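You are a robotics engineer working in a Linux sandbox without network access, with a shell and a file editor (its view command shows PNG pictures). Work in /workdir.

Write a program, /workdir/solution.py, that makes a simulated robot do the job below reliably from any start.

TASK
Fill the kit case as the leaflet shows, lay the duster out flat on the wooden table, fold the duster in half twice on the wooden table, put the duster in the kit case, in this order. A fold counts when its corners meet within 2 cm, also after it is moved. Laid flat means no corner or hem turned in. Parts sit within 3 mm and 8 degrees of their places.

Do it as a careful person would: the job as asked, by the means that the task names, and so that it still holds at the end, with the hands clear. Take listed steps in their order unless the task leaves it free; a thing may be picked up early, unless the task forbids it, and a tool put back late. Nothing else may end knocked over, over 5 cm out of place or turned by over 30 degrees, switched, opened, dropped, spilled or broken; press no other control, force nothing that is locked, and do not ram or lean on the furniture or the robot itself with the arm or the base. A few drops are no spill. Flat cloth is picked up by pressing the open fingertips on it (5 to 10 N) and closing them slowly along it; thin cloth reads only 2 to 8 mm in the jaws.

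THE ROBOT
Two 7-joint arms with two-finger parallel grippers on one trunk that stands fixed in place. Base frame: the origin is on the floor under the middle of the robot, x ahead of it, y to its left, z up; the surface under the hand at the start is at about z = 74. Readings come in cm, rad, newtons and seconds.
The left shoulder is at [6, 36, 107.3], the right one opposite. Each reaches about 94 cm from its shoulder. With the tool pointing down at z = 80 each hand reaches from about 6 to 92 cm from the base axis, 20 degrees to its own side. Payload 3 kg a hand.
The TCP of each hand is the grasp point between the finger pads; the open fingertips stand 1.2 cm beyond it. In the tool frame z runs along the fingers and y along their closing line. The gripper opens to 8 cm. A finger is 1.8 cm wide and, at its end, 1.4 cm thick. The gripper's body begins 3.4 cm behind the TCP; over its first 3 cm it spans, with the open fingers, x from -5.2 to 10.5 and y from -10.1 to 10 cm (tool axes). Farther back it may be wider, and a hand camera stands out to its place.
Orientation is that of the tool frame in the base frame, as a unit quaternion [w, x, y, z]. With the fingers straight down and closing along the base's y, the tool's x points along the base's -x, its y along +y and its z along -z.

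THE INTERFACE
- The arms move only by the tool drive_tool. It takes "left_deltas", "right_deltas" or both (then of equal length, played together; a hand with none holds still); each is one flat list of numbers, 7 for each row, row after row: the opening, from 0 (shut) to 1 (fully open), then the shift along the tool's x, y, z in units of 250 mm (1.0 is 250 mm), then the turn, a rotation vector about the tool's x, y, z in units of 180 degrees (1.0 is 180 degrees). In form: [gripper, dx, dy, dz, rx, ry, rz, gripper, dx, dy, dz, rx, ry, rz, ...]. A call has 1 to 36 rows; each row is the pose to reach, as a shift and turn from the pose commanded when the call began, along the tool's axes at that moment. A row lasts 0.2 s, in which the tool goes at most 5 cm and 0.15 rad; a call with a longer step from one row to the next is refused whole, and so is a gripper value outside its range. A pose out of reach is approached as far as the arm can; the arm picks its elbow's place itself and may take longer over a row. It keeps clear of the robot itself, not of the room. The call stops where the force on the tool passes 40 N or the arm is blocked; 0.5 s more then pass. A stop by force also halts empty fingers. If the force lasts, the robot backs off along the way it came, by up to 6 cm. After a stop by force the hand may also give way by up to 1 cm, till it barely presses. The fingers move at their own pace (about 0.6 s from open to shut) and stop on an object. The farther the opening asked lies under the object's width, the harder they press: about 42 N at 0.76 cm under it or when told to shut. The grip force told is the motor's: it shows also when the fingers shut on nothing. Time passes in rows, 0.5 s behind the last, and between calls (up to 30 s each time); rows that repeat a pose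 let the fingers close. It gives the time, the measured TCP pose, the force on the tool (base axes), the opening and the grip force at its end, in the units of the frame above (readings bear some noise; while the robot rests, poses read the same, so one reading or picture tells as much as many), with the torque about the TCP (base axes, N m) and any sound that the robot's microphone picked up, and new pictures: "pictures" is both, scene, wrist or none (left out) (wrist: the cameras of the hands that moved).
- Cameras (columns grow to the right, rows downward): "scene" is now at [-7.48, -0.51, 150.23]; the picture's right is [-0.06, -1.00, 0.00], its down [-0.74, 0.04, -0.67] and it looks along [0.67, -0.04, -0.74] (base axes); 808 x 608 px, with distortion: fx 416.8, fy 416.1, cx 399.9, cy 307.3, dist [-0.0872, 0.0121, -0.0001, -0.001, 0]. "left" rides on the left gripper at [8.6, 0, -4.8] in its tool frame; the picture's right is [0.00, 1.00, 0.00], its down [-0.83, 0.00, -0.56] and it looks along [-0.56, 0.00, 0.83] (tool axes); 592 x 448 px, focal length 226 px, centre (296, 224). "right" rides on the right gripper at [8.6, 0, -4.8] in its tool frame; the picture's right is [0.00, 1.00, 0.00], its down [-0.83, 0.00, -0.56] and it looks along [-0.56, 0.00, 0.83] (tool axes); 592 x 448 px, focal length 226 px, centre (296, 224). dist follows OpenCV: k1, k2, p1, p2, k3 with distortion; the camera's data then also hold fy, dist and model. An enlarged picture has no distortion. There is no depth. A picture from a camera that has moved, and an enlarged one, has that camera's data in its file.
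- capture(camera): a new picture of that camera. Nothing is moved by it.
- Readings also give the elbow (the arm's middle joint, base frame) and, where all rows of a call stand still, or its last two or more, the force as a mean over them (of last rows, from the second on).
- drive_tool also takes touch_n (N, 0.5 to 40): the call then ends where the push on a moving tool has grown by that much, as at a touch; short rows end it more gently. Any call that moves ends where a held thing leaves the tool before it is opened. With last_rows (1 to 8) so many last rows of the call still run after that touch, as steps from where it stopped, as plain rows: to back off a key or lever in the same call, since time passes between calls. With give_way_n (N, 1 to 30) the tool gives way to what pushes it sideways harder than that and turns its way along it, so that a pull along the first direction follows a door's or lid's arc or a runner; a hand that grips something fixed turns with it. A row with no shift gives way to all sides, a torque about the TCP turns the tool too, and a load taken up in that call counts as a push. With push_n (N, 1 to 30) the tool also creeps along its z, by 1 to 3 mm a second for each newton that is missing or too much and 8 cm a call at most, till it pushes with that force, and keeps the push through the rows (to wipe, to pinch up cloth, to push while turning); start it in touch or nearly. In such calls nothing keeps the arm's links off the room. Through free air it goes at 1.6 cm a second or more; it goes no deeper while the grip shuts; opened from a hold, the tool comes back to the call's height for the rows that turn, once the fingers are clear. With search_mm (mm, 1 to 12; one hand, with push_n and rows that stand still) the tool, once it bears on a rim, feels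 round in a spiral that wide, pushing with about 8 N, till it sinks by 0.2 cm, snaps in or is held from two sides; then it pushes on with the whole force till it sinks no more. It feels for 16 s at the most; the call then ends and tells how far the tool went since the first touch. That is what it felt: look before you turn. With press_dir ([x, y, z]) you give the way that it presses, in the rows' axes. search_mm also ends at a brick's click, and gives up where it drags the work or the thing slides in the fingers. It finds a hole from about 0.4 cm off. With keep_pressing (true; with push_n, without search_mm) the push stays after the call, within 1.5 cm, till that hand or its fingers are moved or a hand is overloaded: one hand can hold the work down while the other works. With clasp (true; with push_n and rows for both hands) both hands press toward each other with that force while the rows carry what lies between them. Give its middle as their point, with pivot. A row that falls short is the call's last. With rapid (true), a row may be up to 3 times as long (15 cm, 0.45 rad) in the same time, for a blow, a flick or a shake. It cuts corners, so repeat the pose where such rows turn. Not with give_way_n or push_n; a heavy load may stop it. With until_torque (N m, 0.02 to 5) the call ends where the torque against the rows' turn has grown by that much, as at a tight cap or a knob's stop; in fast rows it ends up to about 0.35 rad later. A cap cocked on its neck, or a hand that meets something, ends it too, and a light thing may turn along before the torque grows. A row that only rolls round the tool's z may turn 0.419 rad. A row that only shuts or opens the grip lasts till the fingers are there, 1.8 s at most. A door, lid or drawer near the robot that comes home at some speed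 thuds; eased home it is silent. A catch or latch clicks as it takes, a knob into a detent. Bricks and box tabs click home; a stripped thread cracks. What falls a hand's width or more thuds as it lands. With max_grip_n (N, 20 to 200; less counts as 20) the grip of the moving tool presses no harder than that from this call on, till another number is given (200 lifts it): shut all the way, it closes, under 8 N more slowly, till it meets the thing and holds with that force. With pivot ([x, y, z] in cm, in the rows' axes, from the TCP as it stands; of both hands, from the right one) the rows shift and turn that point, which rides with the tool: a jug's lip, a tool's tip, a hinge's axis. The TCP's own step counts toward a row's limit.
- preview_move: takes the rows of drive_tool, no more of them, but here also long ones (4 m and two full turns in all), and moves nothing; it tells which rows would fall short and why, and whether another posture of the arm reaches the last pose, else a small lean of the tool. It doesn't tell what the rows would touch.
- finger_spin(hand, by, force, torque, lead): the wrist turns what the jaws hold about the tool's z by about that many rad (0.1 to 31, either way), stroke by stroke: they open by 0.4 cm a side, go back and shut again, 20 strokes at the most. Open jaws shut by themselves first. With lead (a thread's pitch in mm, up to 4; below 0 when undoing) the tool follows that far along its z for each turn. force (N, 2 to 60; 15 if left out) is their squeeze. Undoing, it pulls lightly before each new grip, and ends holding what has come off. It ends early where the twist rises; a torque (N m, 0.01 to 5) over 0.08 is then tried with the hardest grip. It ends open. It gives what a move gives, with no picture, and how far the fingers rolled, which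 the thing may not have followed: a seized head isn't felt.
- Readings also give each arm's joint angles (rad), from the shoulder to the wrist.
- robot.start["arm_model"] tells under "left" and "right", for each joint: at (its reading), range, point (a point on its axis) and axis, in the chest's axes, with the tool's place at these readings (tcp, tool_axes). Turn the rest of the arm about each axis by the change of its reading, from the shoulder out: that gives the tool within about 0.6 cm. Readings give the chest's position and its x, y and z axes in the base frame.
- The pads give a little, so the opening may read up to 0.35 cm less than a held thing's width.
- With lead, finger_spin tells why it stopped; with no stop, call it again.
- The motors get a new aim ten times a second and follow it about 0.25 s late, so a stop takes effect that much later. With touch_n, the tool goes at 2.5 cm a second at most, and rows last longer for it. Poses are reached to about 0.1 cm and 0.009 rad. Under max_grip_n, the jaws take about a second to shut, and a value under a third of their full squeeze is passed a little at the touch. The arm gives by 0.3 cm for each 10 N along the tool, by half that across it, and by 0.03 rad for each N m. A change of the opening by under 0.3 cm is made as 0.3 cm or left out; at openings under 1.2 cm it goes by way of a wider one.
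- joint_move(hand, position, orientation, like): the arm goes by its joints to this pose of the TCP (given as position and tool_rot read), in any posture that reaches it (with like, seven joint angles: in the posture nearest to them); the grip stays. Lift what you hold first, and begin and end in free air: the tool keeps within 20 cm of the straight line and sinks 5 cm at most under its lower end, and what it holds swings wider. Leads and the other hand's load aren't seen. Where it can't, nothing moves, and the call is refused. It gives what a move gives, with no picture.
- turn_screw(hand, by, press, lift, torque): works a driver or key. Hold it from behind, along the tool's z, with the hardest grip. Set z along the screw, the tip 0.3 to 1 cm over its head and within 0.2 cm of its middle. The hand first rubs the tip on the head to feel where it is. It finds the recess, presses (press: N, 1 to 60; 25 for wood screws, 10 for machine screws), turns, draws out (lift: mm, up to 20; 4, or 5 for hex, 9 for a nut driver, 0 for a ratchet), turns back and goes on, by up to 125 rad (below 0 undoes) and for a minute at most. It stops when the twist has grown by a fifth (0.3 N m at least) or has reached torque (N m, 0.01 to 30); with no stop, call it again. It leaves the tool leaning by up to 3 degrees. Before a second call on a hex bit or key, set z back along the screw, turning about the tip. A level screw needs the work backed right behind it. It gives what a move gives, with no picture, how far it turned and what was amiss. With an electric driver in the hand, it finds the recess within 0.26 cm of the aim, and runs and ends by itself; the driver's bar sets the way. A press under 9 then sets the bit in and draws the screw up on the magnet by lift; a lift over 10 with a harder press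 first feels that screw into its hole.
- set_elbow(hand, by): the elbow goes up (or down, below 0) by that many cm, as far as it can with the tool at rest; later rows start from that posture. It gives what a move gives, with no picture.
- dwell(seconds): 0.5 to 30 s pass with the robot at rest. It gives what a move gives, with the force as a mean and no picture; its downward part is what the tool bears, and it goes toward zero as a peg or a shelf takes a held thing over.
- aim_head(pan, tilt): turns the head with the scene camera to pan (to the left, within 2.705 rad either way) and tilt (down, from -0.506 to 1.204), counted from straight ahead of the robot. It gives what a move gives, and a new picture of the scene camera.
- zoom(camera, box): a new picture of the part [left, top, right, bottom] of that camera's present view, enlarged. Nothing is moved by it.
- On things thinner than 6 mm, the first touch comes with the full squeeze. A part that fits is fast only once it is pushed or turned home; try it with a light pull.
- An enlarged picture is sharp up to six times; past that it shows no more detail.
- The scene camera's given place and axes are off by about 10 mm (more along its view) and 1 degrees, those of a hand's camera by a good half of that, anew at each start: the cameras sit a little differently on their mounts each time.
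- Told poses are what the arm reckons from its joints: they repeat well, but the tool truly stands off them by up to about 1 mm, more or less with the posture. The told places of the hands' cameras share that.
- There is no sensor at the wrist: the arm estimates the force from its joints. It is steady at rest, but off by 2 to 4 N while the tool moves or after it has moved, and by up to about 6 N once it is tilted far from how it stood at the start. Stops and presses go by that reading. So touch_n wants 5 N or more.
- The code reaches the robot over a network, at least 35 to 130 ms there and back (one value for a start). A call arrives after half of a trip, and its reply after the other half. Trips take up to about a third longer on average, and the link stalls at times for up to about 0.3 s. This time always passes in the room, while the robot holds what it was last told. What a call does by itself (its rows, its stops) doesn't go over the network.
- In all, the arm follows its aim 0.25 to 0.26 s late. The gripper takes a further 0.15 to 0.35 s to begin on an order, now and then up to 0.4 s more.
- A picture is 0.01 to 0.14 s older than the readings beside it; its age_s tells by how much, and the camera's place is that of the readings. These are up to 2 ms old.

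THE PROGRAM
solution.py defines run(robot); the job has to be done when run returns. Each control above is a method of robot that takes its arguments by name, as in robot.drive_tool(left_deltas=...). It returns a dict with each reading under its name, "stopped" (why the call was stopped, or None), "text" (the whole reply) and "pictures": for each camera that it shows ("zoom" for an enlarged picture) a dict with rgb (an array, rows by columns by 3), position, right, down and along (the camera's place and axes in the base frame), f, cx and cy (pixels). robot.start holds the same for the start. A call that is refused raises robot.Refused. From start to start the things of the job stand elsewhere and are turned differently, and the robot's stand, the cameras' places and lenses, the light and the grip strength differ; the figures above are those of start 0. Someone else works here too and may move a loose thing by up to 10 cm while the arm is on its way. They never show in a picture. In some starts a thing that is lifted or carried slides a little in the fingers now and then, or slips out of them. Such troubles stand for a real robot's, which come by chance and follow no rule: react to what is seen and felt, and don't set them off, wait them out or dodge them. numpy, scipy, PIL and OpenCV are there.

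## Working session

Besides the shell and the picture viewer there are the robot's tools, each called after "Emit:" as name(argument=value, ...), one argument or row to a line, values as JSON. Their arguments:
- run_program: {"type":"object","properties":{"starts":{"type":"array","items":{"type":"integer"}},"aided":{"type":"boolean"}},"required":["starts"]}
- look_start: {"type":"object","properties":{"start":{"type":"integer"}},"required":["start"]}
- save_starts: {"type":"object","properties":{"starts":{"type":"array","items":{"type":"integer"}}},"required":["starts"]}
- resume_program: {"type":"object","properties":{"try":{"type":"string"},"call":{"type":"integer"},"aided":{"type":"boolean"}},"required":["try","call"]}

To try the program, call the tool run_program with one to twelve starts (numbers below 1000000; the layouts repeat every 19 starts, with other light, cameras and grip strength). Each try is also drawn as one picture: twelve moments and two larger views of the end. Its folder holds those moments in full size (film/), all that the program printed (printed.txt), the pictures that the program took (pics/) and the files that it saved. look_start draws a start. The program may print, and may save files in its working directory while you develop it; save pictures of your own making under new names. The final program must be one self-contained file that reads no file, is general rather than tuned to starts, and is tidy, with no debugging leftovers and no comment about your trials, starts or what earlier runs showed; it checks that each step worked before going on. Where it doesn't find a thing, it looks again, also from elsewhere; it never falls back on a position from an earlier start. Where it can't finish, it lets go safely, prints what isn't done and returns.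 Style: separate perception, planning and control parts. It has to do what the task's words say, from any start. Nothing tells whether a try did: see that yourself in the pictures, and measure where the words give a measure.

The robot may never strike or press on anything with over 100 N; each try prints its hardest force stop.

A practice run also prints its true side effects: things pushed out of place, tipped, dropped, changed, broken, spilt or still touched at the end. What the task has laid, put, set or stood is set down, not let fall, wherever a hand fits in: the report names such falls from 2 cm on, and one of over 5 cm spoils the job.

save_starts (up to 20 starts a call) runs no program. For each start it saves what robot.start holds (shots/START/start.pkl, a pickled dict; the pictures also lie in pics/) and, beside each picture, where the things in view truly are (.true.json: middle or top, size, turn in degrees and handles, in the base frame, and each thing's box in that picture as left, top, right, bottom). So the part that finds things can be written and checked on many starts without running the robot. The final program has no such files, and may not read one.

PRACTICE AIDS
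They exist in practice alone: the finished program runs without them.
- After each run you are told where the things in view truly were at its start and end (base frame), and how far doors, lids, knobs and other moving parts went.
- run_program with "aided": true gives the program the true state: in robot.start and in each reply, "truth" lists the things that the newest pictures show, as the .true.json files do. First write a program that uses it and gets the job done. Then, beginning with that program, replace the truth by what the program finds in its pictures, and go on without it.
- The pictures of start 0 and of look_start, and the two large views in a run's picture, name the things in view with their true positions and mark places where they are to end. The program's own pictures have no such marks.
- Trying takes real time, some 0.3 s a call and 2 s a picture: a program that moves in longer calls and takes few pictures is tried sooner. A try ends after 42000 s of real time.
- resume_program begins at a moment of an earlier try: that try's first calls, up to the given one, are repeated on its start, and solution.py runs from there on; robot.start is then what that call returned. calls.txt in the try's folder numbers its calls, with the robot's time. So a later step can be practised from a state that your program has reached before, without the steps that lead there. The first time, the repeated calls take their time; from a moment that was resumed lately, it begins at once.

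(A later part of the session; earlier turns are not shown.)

Emit:
run_program(
  starts=[114,115,116,117,118,119,120,121,123,127,129,132],
  aided=true,
)

```text
start 114: the program ran to its end; ended at 265 s after 179 calls; force stops 0; side effects: none; picture: runs/050_start114/film.png
truly, at the start (base frame, cm): contact fluid bottle middle [50.6, -56.9, 78.3], turned -3.0 degrees; swab tube middle [69.2, -50.6, 78.3], turned 2.0 degrees; polish tin middle [42.2, -56.0, 76.8], turned 97.0 degrees; dust brush middle [64.5, -53.1, 77.8], turned -86.0 degrees; cleaning cartridge middle [83.7, -44.5, 77.3], turned -151.0 degrees; duster middle [63.3, 26.4, 76.1], its own corners [[58.1, 19.7, 74.2], [51.3, 28.1, 74.8], [67.1, 22.5, 79.4], [64.8, 20.5, 74.1]], 21% lying open; wooden table top [70.0, -6.5, 74.0], turned 90.0 degrees; kit case top [50.7, -34.0, 74.4], turned 90.0 degrees; leaflet middle [87.5, -15.6, 87.3], turned -93.0 degrees; kit case middle [55.0, -34.0, 76.0], turned -90.0 degrees
truly, at the end (base frame, cm): contact fluid bottle middle [66.4, -26.6, 79.7], turned 77.0 degrees; swab tube middle [66.2, -30.7, 79.7], turned 7.0 degrees; polish tin middle [66.2, -35.1, 78.2], turned -125.0 degrees; dust brush middle [66.0, -39.4, 79.2], turned 47.0 degrees; cleaning cartridge middle [66.1, -43.2, 78.8], turned 179.0 degrees; duster middle [63.3, 26.4, 76.1], its own corners [[58.1, 19.7, 74.2], [51.3, 28.1, 74.8], [67.1, 22.5, 79.4], [64.8, 20.5, 74.1]], 21% lying open; wooden table top [70.0, -6.5, 74.0], turned 90.0 degrees; kit case top [50.7, -34.5, 74.4], turned 89.0 degrees; kit case middle [55.0, -34.6, 76.0], turned -91.0 degrees; leaflet middle [87.5, -15.6, 87.3], turned -93.0 degrees
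done 258.9

start 115: the program ran to its end; ended at 277 s after 185 calls; force stops 0; side effects: none; picture: runs/050_start115/film.png
truly, at the start (base frame, cm): contact fluid bottle middle [61.5, -61.2, 78.3], turned -57.0 degrees; swab tube middle [52.5, -67.8, 78.3], turned -130.0 degrees; polish tin middle [45.0, -66.7, 76.8], turned 165.0 degrees; dust brush middle [52.0, -62.2, 77.8], turned -112.0 degrees; cleaning cartridge middle [63.4, -66.7, 77.3], turned -12.0 degrees; duster middle [62.5, 19.4, 76.2], its own corners [[62.4, 13.8, 74.1], [51.6, 16.0, 74.1], [65.2, 17.0, 79.5], [71.6, 14.5, 74.1]], 21% lying open; wooden table top [70.0, -16.5, 74.0], turned 90.0 degrees; kit case top [50.7, -44.0, 74.4], turned 90.0 degrees; kit case middle [55.0, -44.0, 76.0], turned -90.0 degrees
truly, at the end (base frame, cm): contact fluid bottle middle [66.4, -36.0, 79.7], turned 2.0 degrees; swab tube middle [66.4, -40.2, 79.7], turned 30.0 degrees; polish tin middle [66.3, -44.5, 78.2], turned 0.0 degrees; dust brush middle [66.4, -48.8, 79.2], turned 66.0 degrees; cleaning cartridge middle [66.3, -52.7, 78.7], turned 179.0 degrees; duster middle [62.5, 19.4, 76.2], its own corners [[62.4, 13.8, 74.1], [51.6, 16.0, 74.1], [65.2, 17.0, 79.5], [71.6, 14.5, 74.1]], 21% lying open; wooden table top [70.0, -16.5, 74.0], turned 90.0 degrees; kit case top [50.9, -44.0, 74.4], turned 89.0 degrees; kit case middle [55.2, -44.1, 76.0], turned -91.0 degrees; leaflet middle [85.7, -35.5, 87.3], turned -83.0 degrees; grey supply plug middle [56.0, 50.9, 74.6], turned -180.0 degrees
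done 269.9

start 116: the program ran to its end; ended at 259 s after 183 calls; force stops 1, the hardest at 40 N; side effects: none; picture: runs/050_start116/film.png
truly, at the start (base frame, cm): contact fluid bottle middle [45.0, -57.0, 78.3], turned -132.0 degrees; swab tube middle [70.4, -60.9, 78.3], turned -67.0 degrees; polish tin middle [76.8, -51.9, 76.8], turned -117.0 degrees; dust brush middle [58.1, -61.4, 77.8], turned -55.0 degrees; cleaning cartridge middle [45.8, -64.0, 77.3], turned -150.0 degrees; duster middle [53.9, 13.9, 76.3], its own corners [[52.9, 7.3, 74.1], [42.3, 11.8, 74.1], [56.3, 11.0, 80.0], [65.8, 10.7, 74.1]], 21% lying open; wooden table top [65.0, -11.5, 74.0], turned 90.0 degrees; kit case top [45.7, -39.0, 74.4], turned 90.0 degrees; leaflet middle [78.6, -15.1, 87.3], turned -84.0 degrees; kit case middle [50.0, -39.0, 76.0], turned -90.0 degrees
truly, at the end (base frame, cm): contact fluid bottle middle [61.3, -30.8, 79.7], turned -77.0 degrees; swab tube middle [61.3, -34.9, 79.7], turned 119.0 degrees; polish tin middle [61.3, -39.3, 78.2], turned -54.0 degrees; dust brush middle [61.2, -43.6, 79.2], turned 136.0 degrees; cleaning cartridge middle [61.3, -47.5, 78.7], turned 0.0 degrees; duster middle [53.9, 13.9, 76.3], its own corners [[52.9, 7.3, 74.1], [42.3, 11.8, 74.1], [56.3, 11.0, 80.0], [65.8, 10.7, 74.1]], 21% lying open; wooden table top [65.0, -11.5, 74.0], turned 90.0 degrees; kit case top [45.8, -39.0, 74.4], turned 90.0 degrees; kit case middle [50.1, -39.0, 76.0], turned -90.0 degrees; grey supply plug middle [51.0, 55.9, 74.6], turned -180.0 degrees
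done 252.5

start 117: the program ran to its end; ended at 332 s after 213 calls; force stops 0; side effects: none; picture: runs/050_start117/film.png
truly, at the start (base frame, cm): contact fluid bottle middle [63.5, -51.5, 78.3], turned -150.0 degrees; swab tube middle [58.4, -43.5, 78.3], turned -45.0 degrees; polish tin middle [91.9, -31.8, 76.8], turned -74.0 degrees; dust brush middle [57.1, -49.9, 77.8], turned -62.0 degrees; cleaning cartridge middle [48.5, -53.0, 77.3], turned 149.0 degrees; duster middle [61.0, 26.1, 76.1], its own corners [[58.7, 19.7, 74.1], [49.6, 27.2, 74.1], [65.3, 23.2, 79.4], [67.6, 18.2, 74.1]], 22% lying open; wooden table top [75.0, -1.5, 74.0], turned 90.0 degrees; kit case top [55.7, -29.0, 74.4], turned 90.0 degrees; kit case middle [60.0, -29.0, 76.0], turned -90.0 degrees
truly, at the end (base frame, cm): contact fluid bottle middle [70.9, -20.8, 79.7], turned -62.0 degrees; swab tube middle [71.0, -24.9, 79.7], turned -17.0 degrees; polish tin middle [71.0, -29.2, 78.2], turned 21.0 degrees; dust brush middle [71.0, -33.6, 79.2], turned 99.0 degrees; cleaning cartridge middle [71.2, -37.4, 78.7], turned 1.0 degrees; duster middle [61.0, 26.1, 76.1], its own corners [[58.7, 19.7, 74.1], [49.6, 27.2, 74.1], [65.3, 23.2, 79.4], [67.6, 18.2, 74.1]], 22% lying open; wooden table top [75.0, -1.5, 74.0], turned 90.0 degrees; kit case top [55.5, -29.1, 74.4], turned 90.0 degrees; kit case middle [59.8, -29.1, 76.0], turned -90.0 degrees
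done 324.2

start 118: the program ran to its end; ended at 273 s after 189 calls; force stops 0; side effects: none; picture: runs/050_start118/film.png
truly, at the start (base frame, cm): contact fluid bottle middle [46.1, -61.3, 78.3], turned -86.0 degrees; swab tube middle [65.8, -58.1, 78.3], turned 113.0 degrees; polish tin middle [38.8, -61.4, 76.8], turned 128.0 degrees; dust brush middle [46.2, -54.9, 77.8], turned -90.0 degrees; cleaning cartridge middle [74.5, -60.2, 77.3], turned 81.0 degrees; duster middle [58.6, 15.0, 75.9], its own corners [[55.3, 8.7, 74.1], [46.8, 16.4, 74.7], [61.1, 11.7, 78.4], [67.6, 7.0, 74.5]], 22% lying open; wooden table top [65.0, -11.5, 74.0], turned 90.0 degrees; kit case top [45.7, -39.0, 74.4], turned 90.0 degrees; leaflet middle [77.6, -9.7, 87.3], turned -90.0 degrees; kit case middle [50.0, -39.0, 76.0], turned -90.0 degrees
truly, at the end (base frame, cm): contact fluid bottle middle [61.2, -30.9, 79.7], turned -28.0 degrees; swab tube middle [61.1, -35.1, 79.7], turned -95.0 degrees; polish tin middle [38.8, -61.4, 76.8], turned 128.0 degrees; dust brush middle [46.2, -54.9, 77.8], turned -90.0 degrees; cleaning cartridge middle [74.5, -60.2, 77.3], turned 81.0 degrees; duster middle [58.6, 15.0, 75.9], its own corners [[55.3, 8.7, 74.1], [46.8, 16.4, 74.7], [61.1, 11.7, 78.4], [67.6, 7.0, 74.5]], 22% lying open; wooden table top [65.0, -11.5, 74.0], turned 90.0 degrees; kit case top [45.5, -38.9, 74.4], turned 89.0 degrees; kit case middle [49.8, -39.0, 76.0], turned -91.0 degrees; grey supply plug middle [51.0, 55.9, 74.6], turned -180.0 degrees
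unfinished the tin is not in its socket

start 119: the program ran to its end; ended at 266 s after 166 calls; force stops 0; side effects: none; picture: runs/050_start119/film.png
truly, at the start (base frame, cm): contact fluid bottle middle [42.9, -75.0, 78.3], turned 29.0 degrees; swab tube middle [37.5, -67.2, 78.3], turned -101.0 degrees; polish tin middle [79.7, -67.6, 76.8], turned -94.0 degrees; dust brush middle [48.9, -69.4, 77.8], turned -101.0 degrees; cleaning cartridge middle [69.4, -71.5, 77.3], turned -70.0 degrees; duster middle [59.5, 15.6, 76.4], its own corners [[56.2, 10.4, 74.1], [48.2, 18.0, 74.1], [62.5, 12.9, 80.1], [63.0, 8.5, 74.1]], 20% lying open; wooden table top [65.0, -21.5, 74.0], turned 90.0 degrees; kit case top [45.7, -49.0, 74.4], turned 90.0 degrees; kit case middle [50.0, -49.0, 76.0], turned -90.0 degrees
truly, at the end (base frame, cm): contact fluid bottle middle [42.9, -75.0, 78.3], turned 29.0 degrees; swab tube middle [49.8, -29.2, 78.3], turned -6.0 degrees; polish tin middle [79.7, -67.6, 76.8], turned -94.0 degrees; dust brush middle [42.7, -21.4, 77.8], turned -23.0 degrees; cleaning cartridge middle [69.4, -71.5, 77.3], turned -70.0 degrees; duster middle [59.5, 15.6, 76.4], its own corners [[56.2, 10.4, 74.1], [48.2, 18.0, 74.1], [62.5, 12.9, 80.1], [63.0, 8.5, 74.1]], 20% lying open; wooden table top [65.0, -21.5, 74.0], turned 90.0 degrees; kit case top [45.7, -49.0, 74.4], turned 90.0 degrees; kit case middle [50.0, -49.0, 76.0], turned -90.0 degrees; grey supply plug middle [51.0, 45.9, 74.6], turned -180.0 degrees; red phono plug middle [46.0, 59.0, 74.6], turned -180.0 degrees
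unfinished the bottle is not in its socket

start 120: the program ran to its end; ended at 410 s after 293 calls; force stops 0; side effects: none; picture: runs/050_start120/film.png
truly, at the start (base frame, cm): contact fluid bottle middle [81.4, -53.9, 78.3], turned -150.0 degrees; swab tube middle [53.0, -52.8, 78.3], turned 63.0 degrees; polish tin middle [65.0, -51.5, 76.8], turned -90.0 degrees; dust brush middle [59.9, -44.9, 77.8], turned -106.0 degrees; cleaning cartridge middle [81.2, -42.0, 77.3], turned 61.0 degrees; duster middle [69.0, 32.7, 76.3], its own corners [[65.5, 28.8, 74.4], [56.9, 30.0, 74.6], [72.0, 30.8, 79.5], [80.8, 29.2, 74.1]], 22% lying open; wooden table top [75.0, -1.5, 74.0], turned 90.0 degrees; kit case top [55.7, -29.0, 74.4], turned 90.0 degrees; kit case middle [60.0, -29.0, 76.0], turned -90.0 degrees
truly, at the end (base frame, cm): contact fluid bottle middle [71.5, -20.9, 79.7], turned -43.0 degrees; swab tube middle [71.4, -25.0, 79.7], turned -128.0 degrees; polish tin middle [71.3, -29.4, 78.2], turned 64.0 degrees; dust brush middle [71.3, -33.7, 79.2], turned -87.0 degrees; cleaning cartridge middle [81.2, -42.0, 77.3], turned 61.0 degrees; duster middle [69.0, 32.7, 76.3], its own corners [[65.5, 28.8, 74.4], [56.9, 30.0, 74.6], [72.0, 30.8, 79.5], [80.8, 29.2, 74.1]], 22% lying open; wooden table top [75.0, -1.5, 74.0], turned 90.0 degrees; kit case top [55.8, -29.0, 74.4], turned 89.0 degrees; kit case middle [60.1, -29.0, 76.0], turned -91.0 degrees
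unfinished the brush is not in its socket

start 121: the program ran to its end; ended at 308 s after 201 calls; force stops 0; side effects: none; picture: runs/050_start121/film.png
truly, at the start (base frame, cm): contact fluid bottle middle [87.7, -38.9, 78.3], turned 146.0 degrees; swab tube middle [84.2, -49.2, 78.3], turned 1.0 degrees; polish tin middle [84.4, -56.4, 76.8], turned 124.0 degrees; dust brush middle [65.5, -50.1, 77.8], turned -85.0 degrees; cleaning cartridge middle [68.4, -58.9, 77.3], turned -150.0 degrees; duster middle [76.7, 29.7, 76.1], its own corners [[73.7, 25.4, 74.1], [65.5, 32.1, 74.1], [76.0, 27.1, 79.3], [83.0, 18.0, 74.1]], 24% lying open; wooden table top [80.0, -6.5, 74.0], turned 90.0 degrees; kit case top [60.7, -34.0, 74.4], turned 90.0 degrees
truly, at the end (base frame, cm): contact fluid bottle middle [76.6, -26.1, 79.7], turned 161.0 degrees; swab tube middle [76.7, -30.3, 79.7], turned 135.0 degrees; polish tin middle [76.6, -34.7, 78.2], turned -103.0 degrees; dust brush middle [76.6, -38.9, 79.2], turned -61.0 degrees; cleaning cartridge middle [76.7, -42.7, 78.7], turned 1.0 degrees; duster middle [76.7, 29.7, 76.1], its own corners [[73.7, 25.4, 74.1], [65.5, 32.1, 74.1], [76.0, 27.1, 79.3], [83.0, 18.0, 74.1]], 24% lying open; wooden table top [80.0, -6.5, 74.0], turned 90.0 degrees; kit case top [61.1, -34.4, 74.4], turned 90.0 degrees; kit case middle [65.4, -34.4, 76.0], turned -90.0 degrees
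done 301.7

start 123: the program ran to its end; ended at 397 s after 252 calls; force stops 0; side effects: none; picture: runs/050_start123/film.png
truly, at the start (base frame, cm): contact fluid bottle middle [84.0, -58.7, 78.3], turned 156.0 degrees; swab tube middle [80.0, -47.0, 78.3], turned -41.0 degrees; polish tin middle [80.8, -40.2, 76.8], turned -7.0 degrees; dust brush middle [71.0, -48.4, 77.8], turned -66.0 degrees; cleaning cartridge middle [54.0, -55.4, 77.3], turned 122.0 degrees; duster middle [62.0, 27.8, 76.2], its own corners [[60.0, 21.7, 74.1], [50.9, 27.5, 74.5], [62.5, 25.3, 80.5], [67.3, 19.5, 74.1]], 22% lying open; wooden table top [75.0, -6.5, 74.0], turned 90.0 degrees; kit case top [55.7, -34.0, 74.4], turned 90.0 degrees
truly, at the end (base frame, cm): contact fluid bottle middle [70.8, -25.6, 79.7], turned -120.0 degrees; swab tube middle [82.7, -53.0, 75.2], turned -60.0 degrees; polish tin middle [52.3, -6.2, 76.8], turned 51.0 degrees; dust brush middle [59.5, -14.3, 77.8], turned -36.0 degrees; cleaning cartridge middle [54.0, -55.4, 77.3], turned 122.0 degrees; duster middle [62.0, 27.8, 76.2], its own corners [[60.0, 21.7, 74.1], [50.9, 27.5, 74.5], [62.5, 25.3, 80.5], [67.3, 19.5, 74.1]], 22% lying open; wooden table top [75.0, -6.5, 74.0], turned 90.0 degrees; kit case top [55.4, -34.0, 74.4], turned 91.0 degrees; kit case middle [59.7, -33.9, 76.0], turned -89.0 degrees
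unfinished the tube is not in its socket

start 127: the program ran to its end; ended at 262 s after 178 calls; force stops 0; side effects: none; picture: runs/050_start127/film.png
truly, at the start (base frame, cm): contact fluid bottle middle [56.4, -69.9, 78.3], turned -35.0 degrees; swab tube middle [41.7, -74.0, 78.3], turned 39.0 degrees; polish tin middle [66.4, -69.8, 76.8], turned 5.0 degrees; dust brush middle [45.2, -65.8, 77.8], turned -61.0 degrees; cleaning cartridge middle [70.7, -58.3, 77.3], turned -166.0 degrees; duster middle [56.8, 15.5, 76.3], its own corners [[53.4, 10.6, 74.1], [46.2, 12.2, 74.1], [60.5, 14.7, 79.9], [65.8, 11.9, 74.1]], 20% lying open; wooden table top [65.0, -21.5, 74.0], turned 90.0 degrees; kit case top [45.7, -49.0, 74.4], turned 90.0 degrees; kit case middle [50.0, -49.0, 76.0], turned -90.0 degrees; leaflet middle [82.1, -24.4, 87.3], turned -88.0 degrees
truly, at the end (base frame, cm): contact fluid bottle middle [61.2, -41.0, 79.7], turned 27.0 degrees; swab tube middle [61.2, -45.0, 79.7], turned -156.0 degrees; polish tin middle [61.2, -49.4, 78.2], turned 167.0 degrees; dust brush middle [61.2, -53.6, 79.2], turned -44.0 degrees; cleaning cartridge middle [61.3, -57.5, 78.7], turned -180.0 degrees; duster middle [56.8, 15.5, 76.3], its own corners [[53.4, 10.6, 74.1], [46.2, 12.2, 74.1], [60.5, 14.7, 79.9], [65.8, 11.9, 74.1]], 20% lying open; wooden table top [65.0, -21.5, 74.0], turned 90.0 degrees; kit case top [45.7, -49.1, 74.4], turned 90.0 degrees; kit case middle [50.0, -49.1, 76.0], turned -90.0 degrees; grey supply plug middle [51.0, 45.9, 74.6], turned -180.0 degrees; red phono plug middle [46.0, 59.0, 74.6], turned -180.0 degrees
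done 254.6

start 129: the program ran to its end; ended at 252 s after 181 calls; force stops 0; side effects: none; picture: runs/050_start129/film.png
truly, at the start (base frame, cm): contact fluid bottle middle [69.9, -41.8, 78.3], turned 125.0 degrees; swab tube middle [64.2, -39.6, 78.3], turned 54.0 degrees; polish tin middle [51.5, -57.0, 76.8], turned -15.0 degrees; dust brush middle [43.1, -51.0, 77.8], turned -65.0 degrees; cleaning cartridge middle [33.4, -51.1, 77.3], turned -24.0 degrees; duster middle [54.4, 27.2, 76.1], its own corners [[51.0, 23.1, 74.1], [42.4, 29.6, 74.1], [59.0, 24.9, 78.6], [62.6, 19.3, 74.1]], 23% lying open; wooden table top [60.0, -6.5, 74.0], turned 90.0 degrees; kit case top [40.7, -34.0, 74.4], turned 90.0 degrees; leaflet middle [75.6, -5.7, 87.3], turned -80.0 degrees; kit case middle [45.0, -34.0, 76.0], turned -90.0 degrees
truly, at the end (base frame, cm): contact fluid bottle middle [56.2, -26.4, 79.7], turned 98.0 degrees; swab tube middle [56.0, -30.5, 79.7], turned 55.0 degrees; polish tin middle [56.1, -34.8, 78.2], turned 141.0 degrees; dust brush middle [55.9, -39.1, 79.2], turned -39.0 degrees; cleaning cartridge middle [56.0, -42.9, 78.7], turned 0.0 degrees; duster middle [54.4, 27.2, 76.1], its own corners [[51.0, 23.1, 74.1], [42.4, 29.6, 74.1], [59.0, 24.9, 78.6], [62.6, 19.3, 74.1]], 23% lying open; wooden table top [60.0, -6.5, 74.0], turned 90.0 degrees; kit case top [40.5, -34.4, 74.4], turned 89.0 degrees; kit case middle [44.8, -34.4, 76.0], turned -91.0 degrees; grey supply plug middle [46.0, 60.9, 74.6], turned -180.0 degrees
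done 249.2

start 132: the program ran to its end; ended at 282 s after 202 calls; force stops 0; side effects: none; picture: runs/050_start132/film.png
truly, at the start (base frame, cm): contact fluid bottle middle [49.8, -52.6, 78.3], turned 2.0 degrees; swab tube middle [55.3, -47.7, 78.3], turned -1.0 degrees; polish tin middle [65.5, -45.5, 76.8], turned -148.0 degrees; dust brush middle [71.5, -51.6, 77.8], turned -113.0 degrees; cleaning cartridge middle [43.4, -51.3, 77.3], turned 74.0 degrees; duster middle [71.9, 35.1, 76.4], its own corners [[70.0, 30.2, 74.4], [61.2, 33.1, 74.1], [71.1, 33.9, 79.6], [83.7, 32.9, 74.1]], 21% lying open; wooden table top [75.0, -1.5, 74.0], turned 90.0 degrees; kit case top [55.7, -29.0, 74.4], turned 90.0 degrees; kit case middle [60.0, -29.0, 76.0], turned -90.0 degrees
truly, at the end (base frame, cm): contact fluid bottle middle [71.6, -21.0, 79.7], turned 78.0 degrees; swab tube middle [71.6, -25.1, 79.7], turned 169.0 degrees; polish tin middle [71.7, -29.5, 78.2], turned 9.0 degrees; dust brush middle [71.6, -33.7, 79.2], turned 57.0 degrees; cleaning cartridge middle [71.7, -37.6, 78.8], turned -180.0 degrees; duster middle [71.9, 35.1, 76.4], its own corners [[70.0, 30.2, 74.4], [61.2, 33.1, 74.1], [71.1, 33.9, 79.6], [83.7, 32.9, 74.1]], 21% lying open; wooden table top [75.0, -1.5, 74.0], turned 90.0 degrees; kit case top [56.1, -29.2, 74.4], turned 90.0 degrees; kit case middle [60.4, -29.2, 76.0], turned -90.0 degrees; leaflet middle [91.1, -15.2, 87.3], turned -100.0 degrees
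done 275.7
```

```bash
cd /workdir && ls src dev && wc -l src/*.py
```

```text
dev:
base.py
brief.py
build.sh
c1.py
c10.py
c11.py
c12.py
c13.py
c14.py
c15.py
c16.py
c17.py
c18.py
c19.py
c2.py
c20.py
c3.py
c4.py
c5.py
c6.py
c7.py
c8.py
c9.py
cam.py
crop.py
d1.py
e1.py
e2.py
e3.py
e4.py
e5.py
e6.py
f1.py
f2.py
f3.py
find_held.py
g1.py
k1.py
k2.py
kit.py
kitdata.py
lab.py
last.sh
layouts.pkl
mont.py
mounts.pkl
pick.py
r.py
r1.py
r2.py
r3.py
r4.py
r5.py
r6.py
r7.py
resume.py
s1.py
scenes.py
shots.py
spy.py
t_bias.py
t_cal.py
t_corner.py
t_fold1.py
t_fold2.py
t_folds.py
t_k1.py
t_k10.py
t_k2.py
t_k3.py
t_k4.py
t_k5.py
t_k6.py
t_k7.py
t_k8.py
t_k9.py
t_kit.py
t_layout.py
t_lays.py
t_off.py
t_p0.py
t_p1.py
t_p2.py
t_pairs.py
t_plan.py
t_prof.py
t_replay.py
t_sheet.py
t_sill.py
t_table.py
t_table0.py
t_wall.py
t_why.py
tops.py
work.py
x_cloth.py

src:
a_geometry.py
b_pictures.py
c_case.py
d_table.py
e_sheet.py
f_parts.py
g_room.py
h_plan_duster.py
i_plan_kit.py
k_arms.py
m_place.py
n_kit.py
p_duster.py
   110 src/a_geometry.py
   113 src/b_pictures.py
   161 src/c_case.py
    79 src/d_table.py
   141 src/e_sheet.py
   196 src/f_parts.py
   177 src/g_room.py
   321 src/h_plan_duster.py
   124 src/i_plan_kit.py
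   146 src/k_arms.py
   127 src/m_place.py
   188 src/n_kit.py
   223 src/p_duster.py
  2106 total
```

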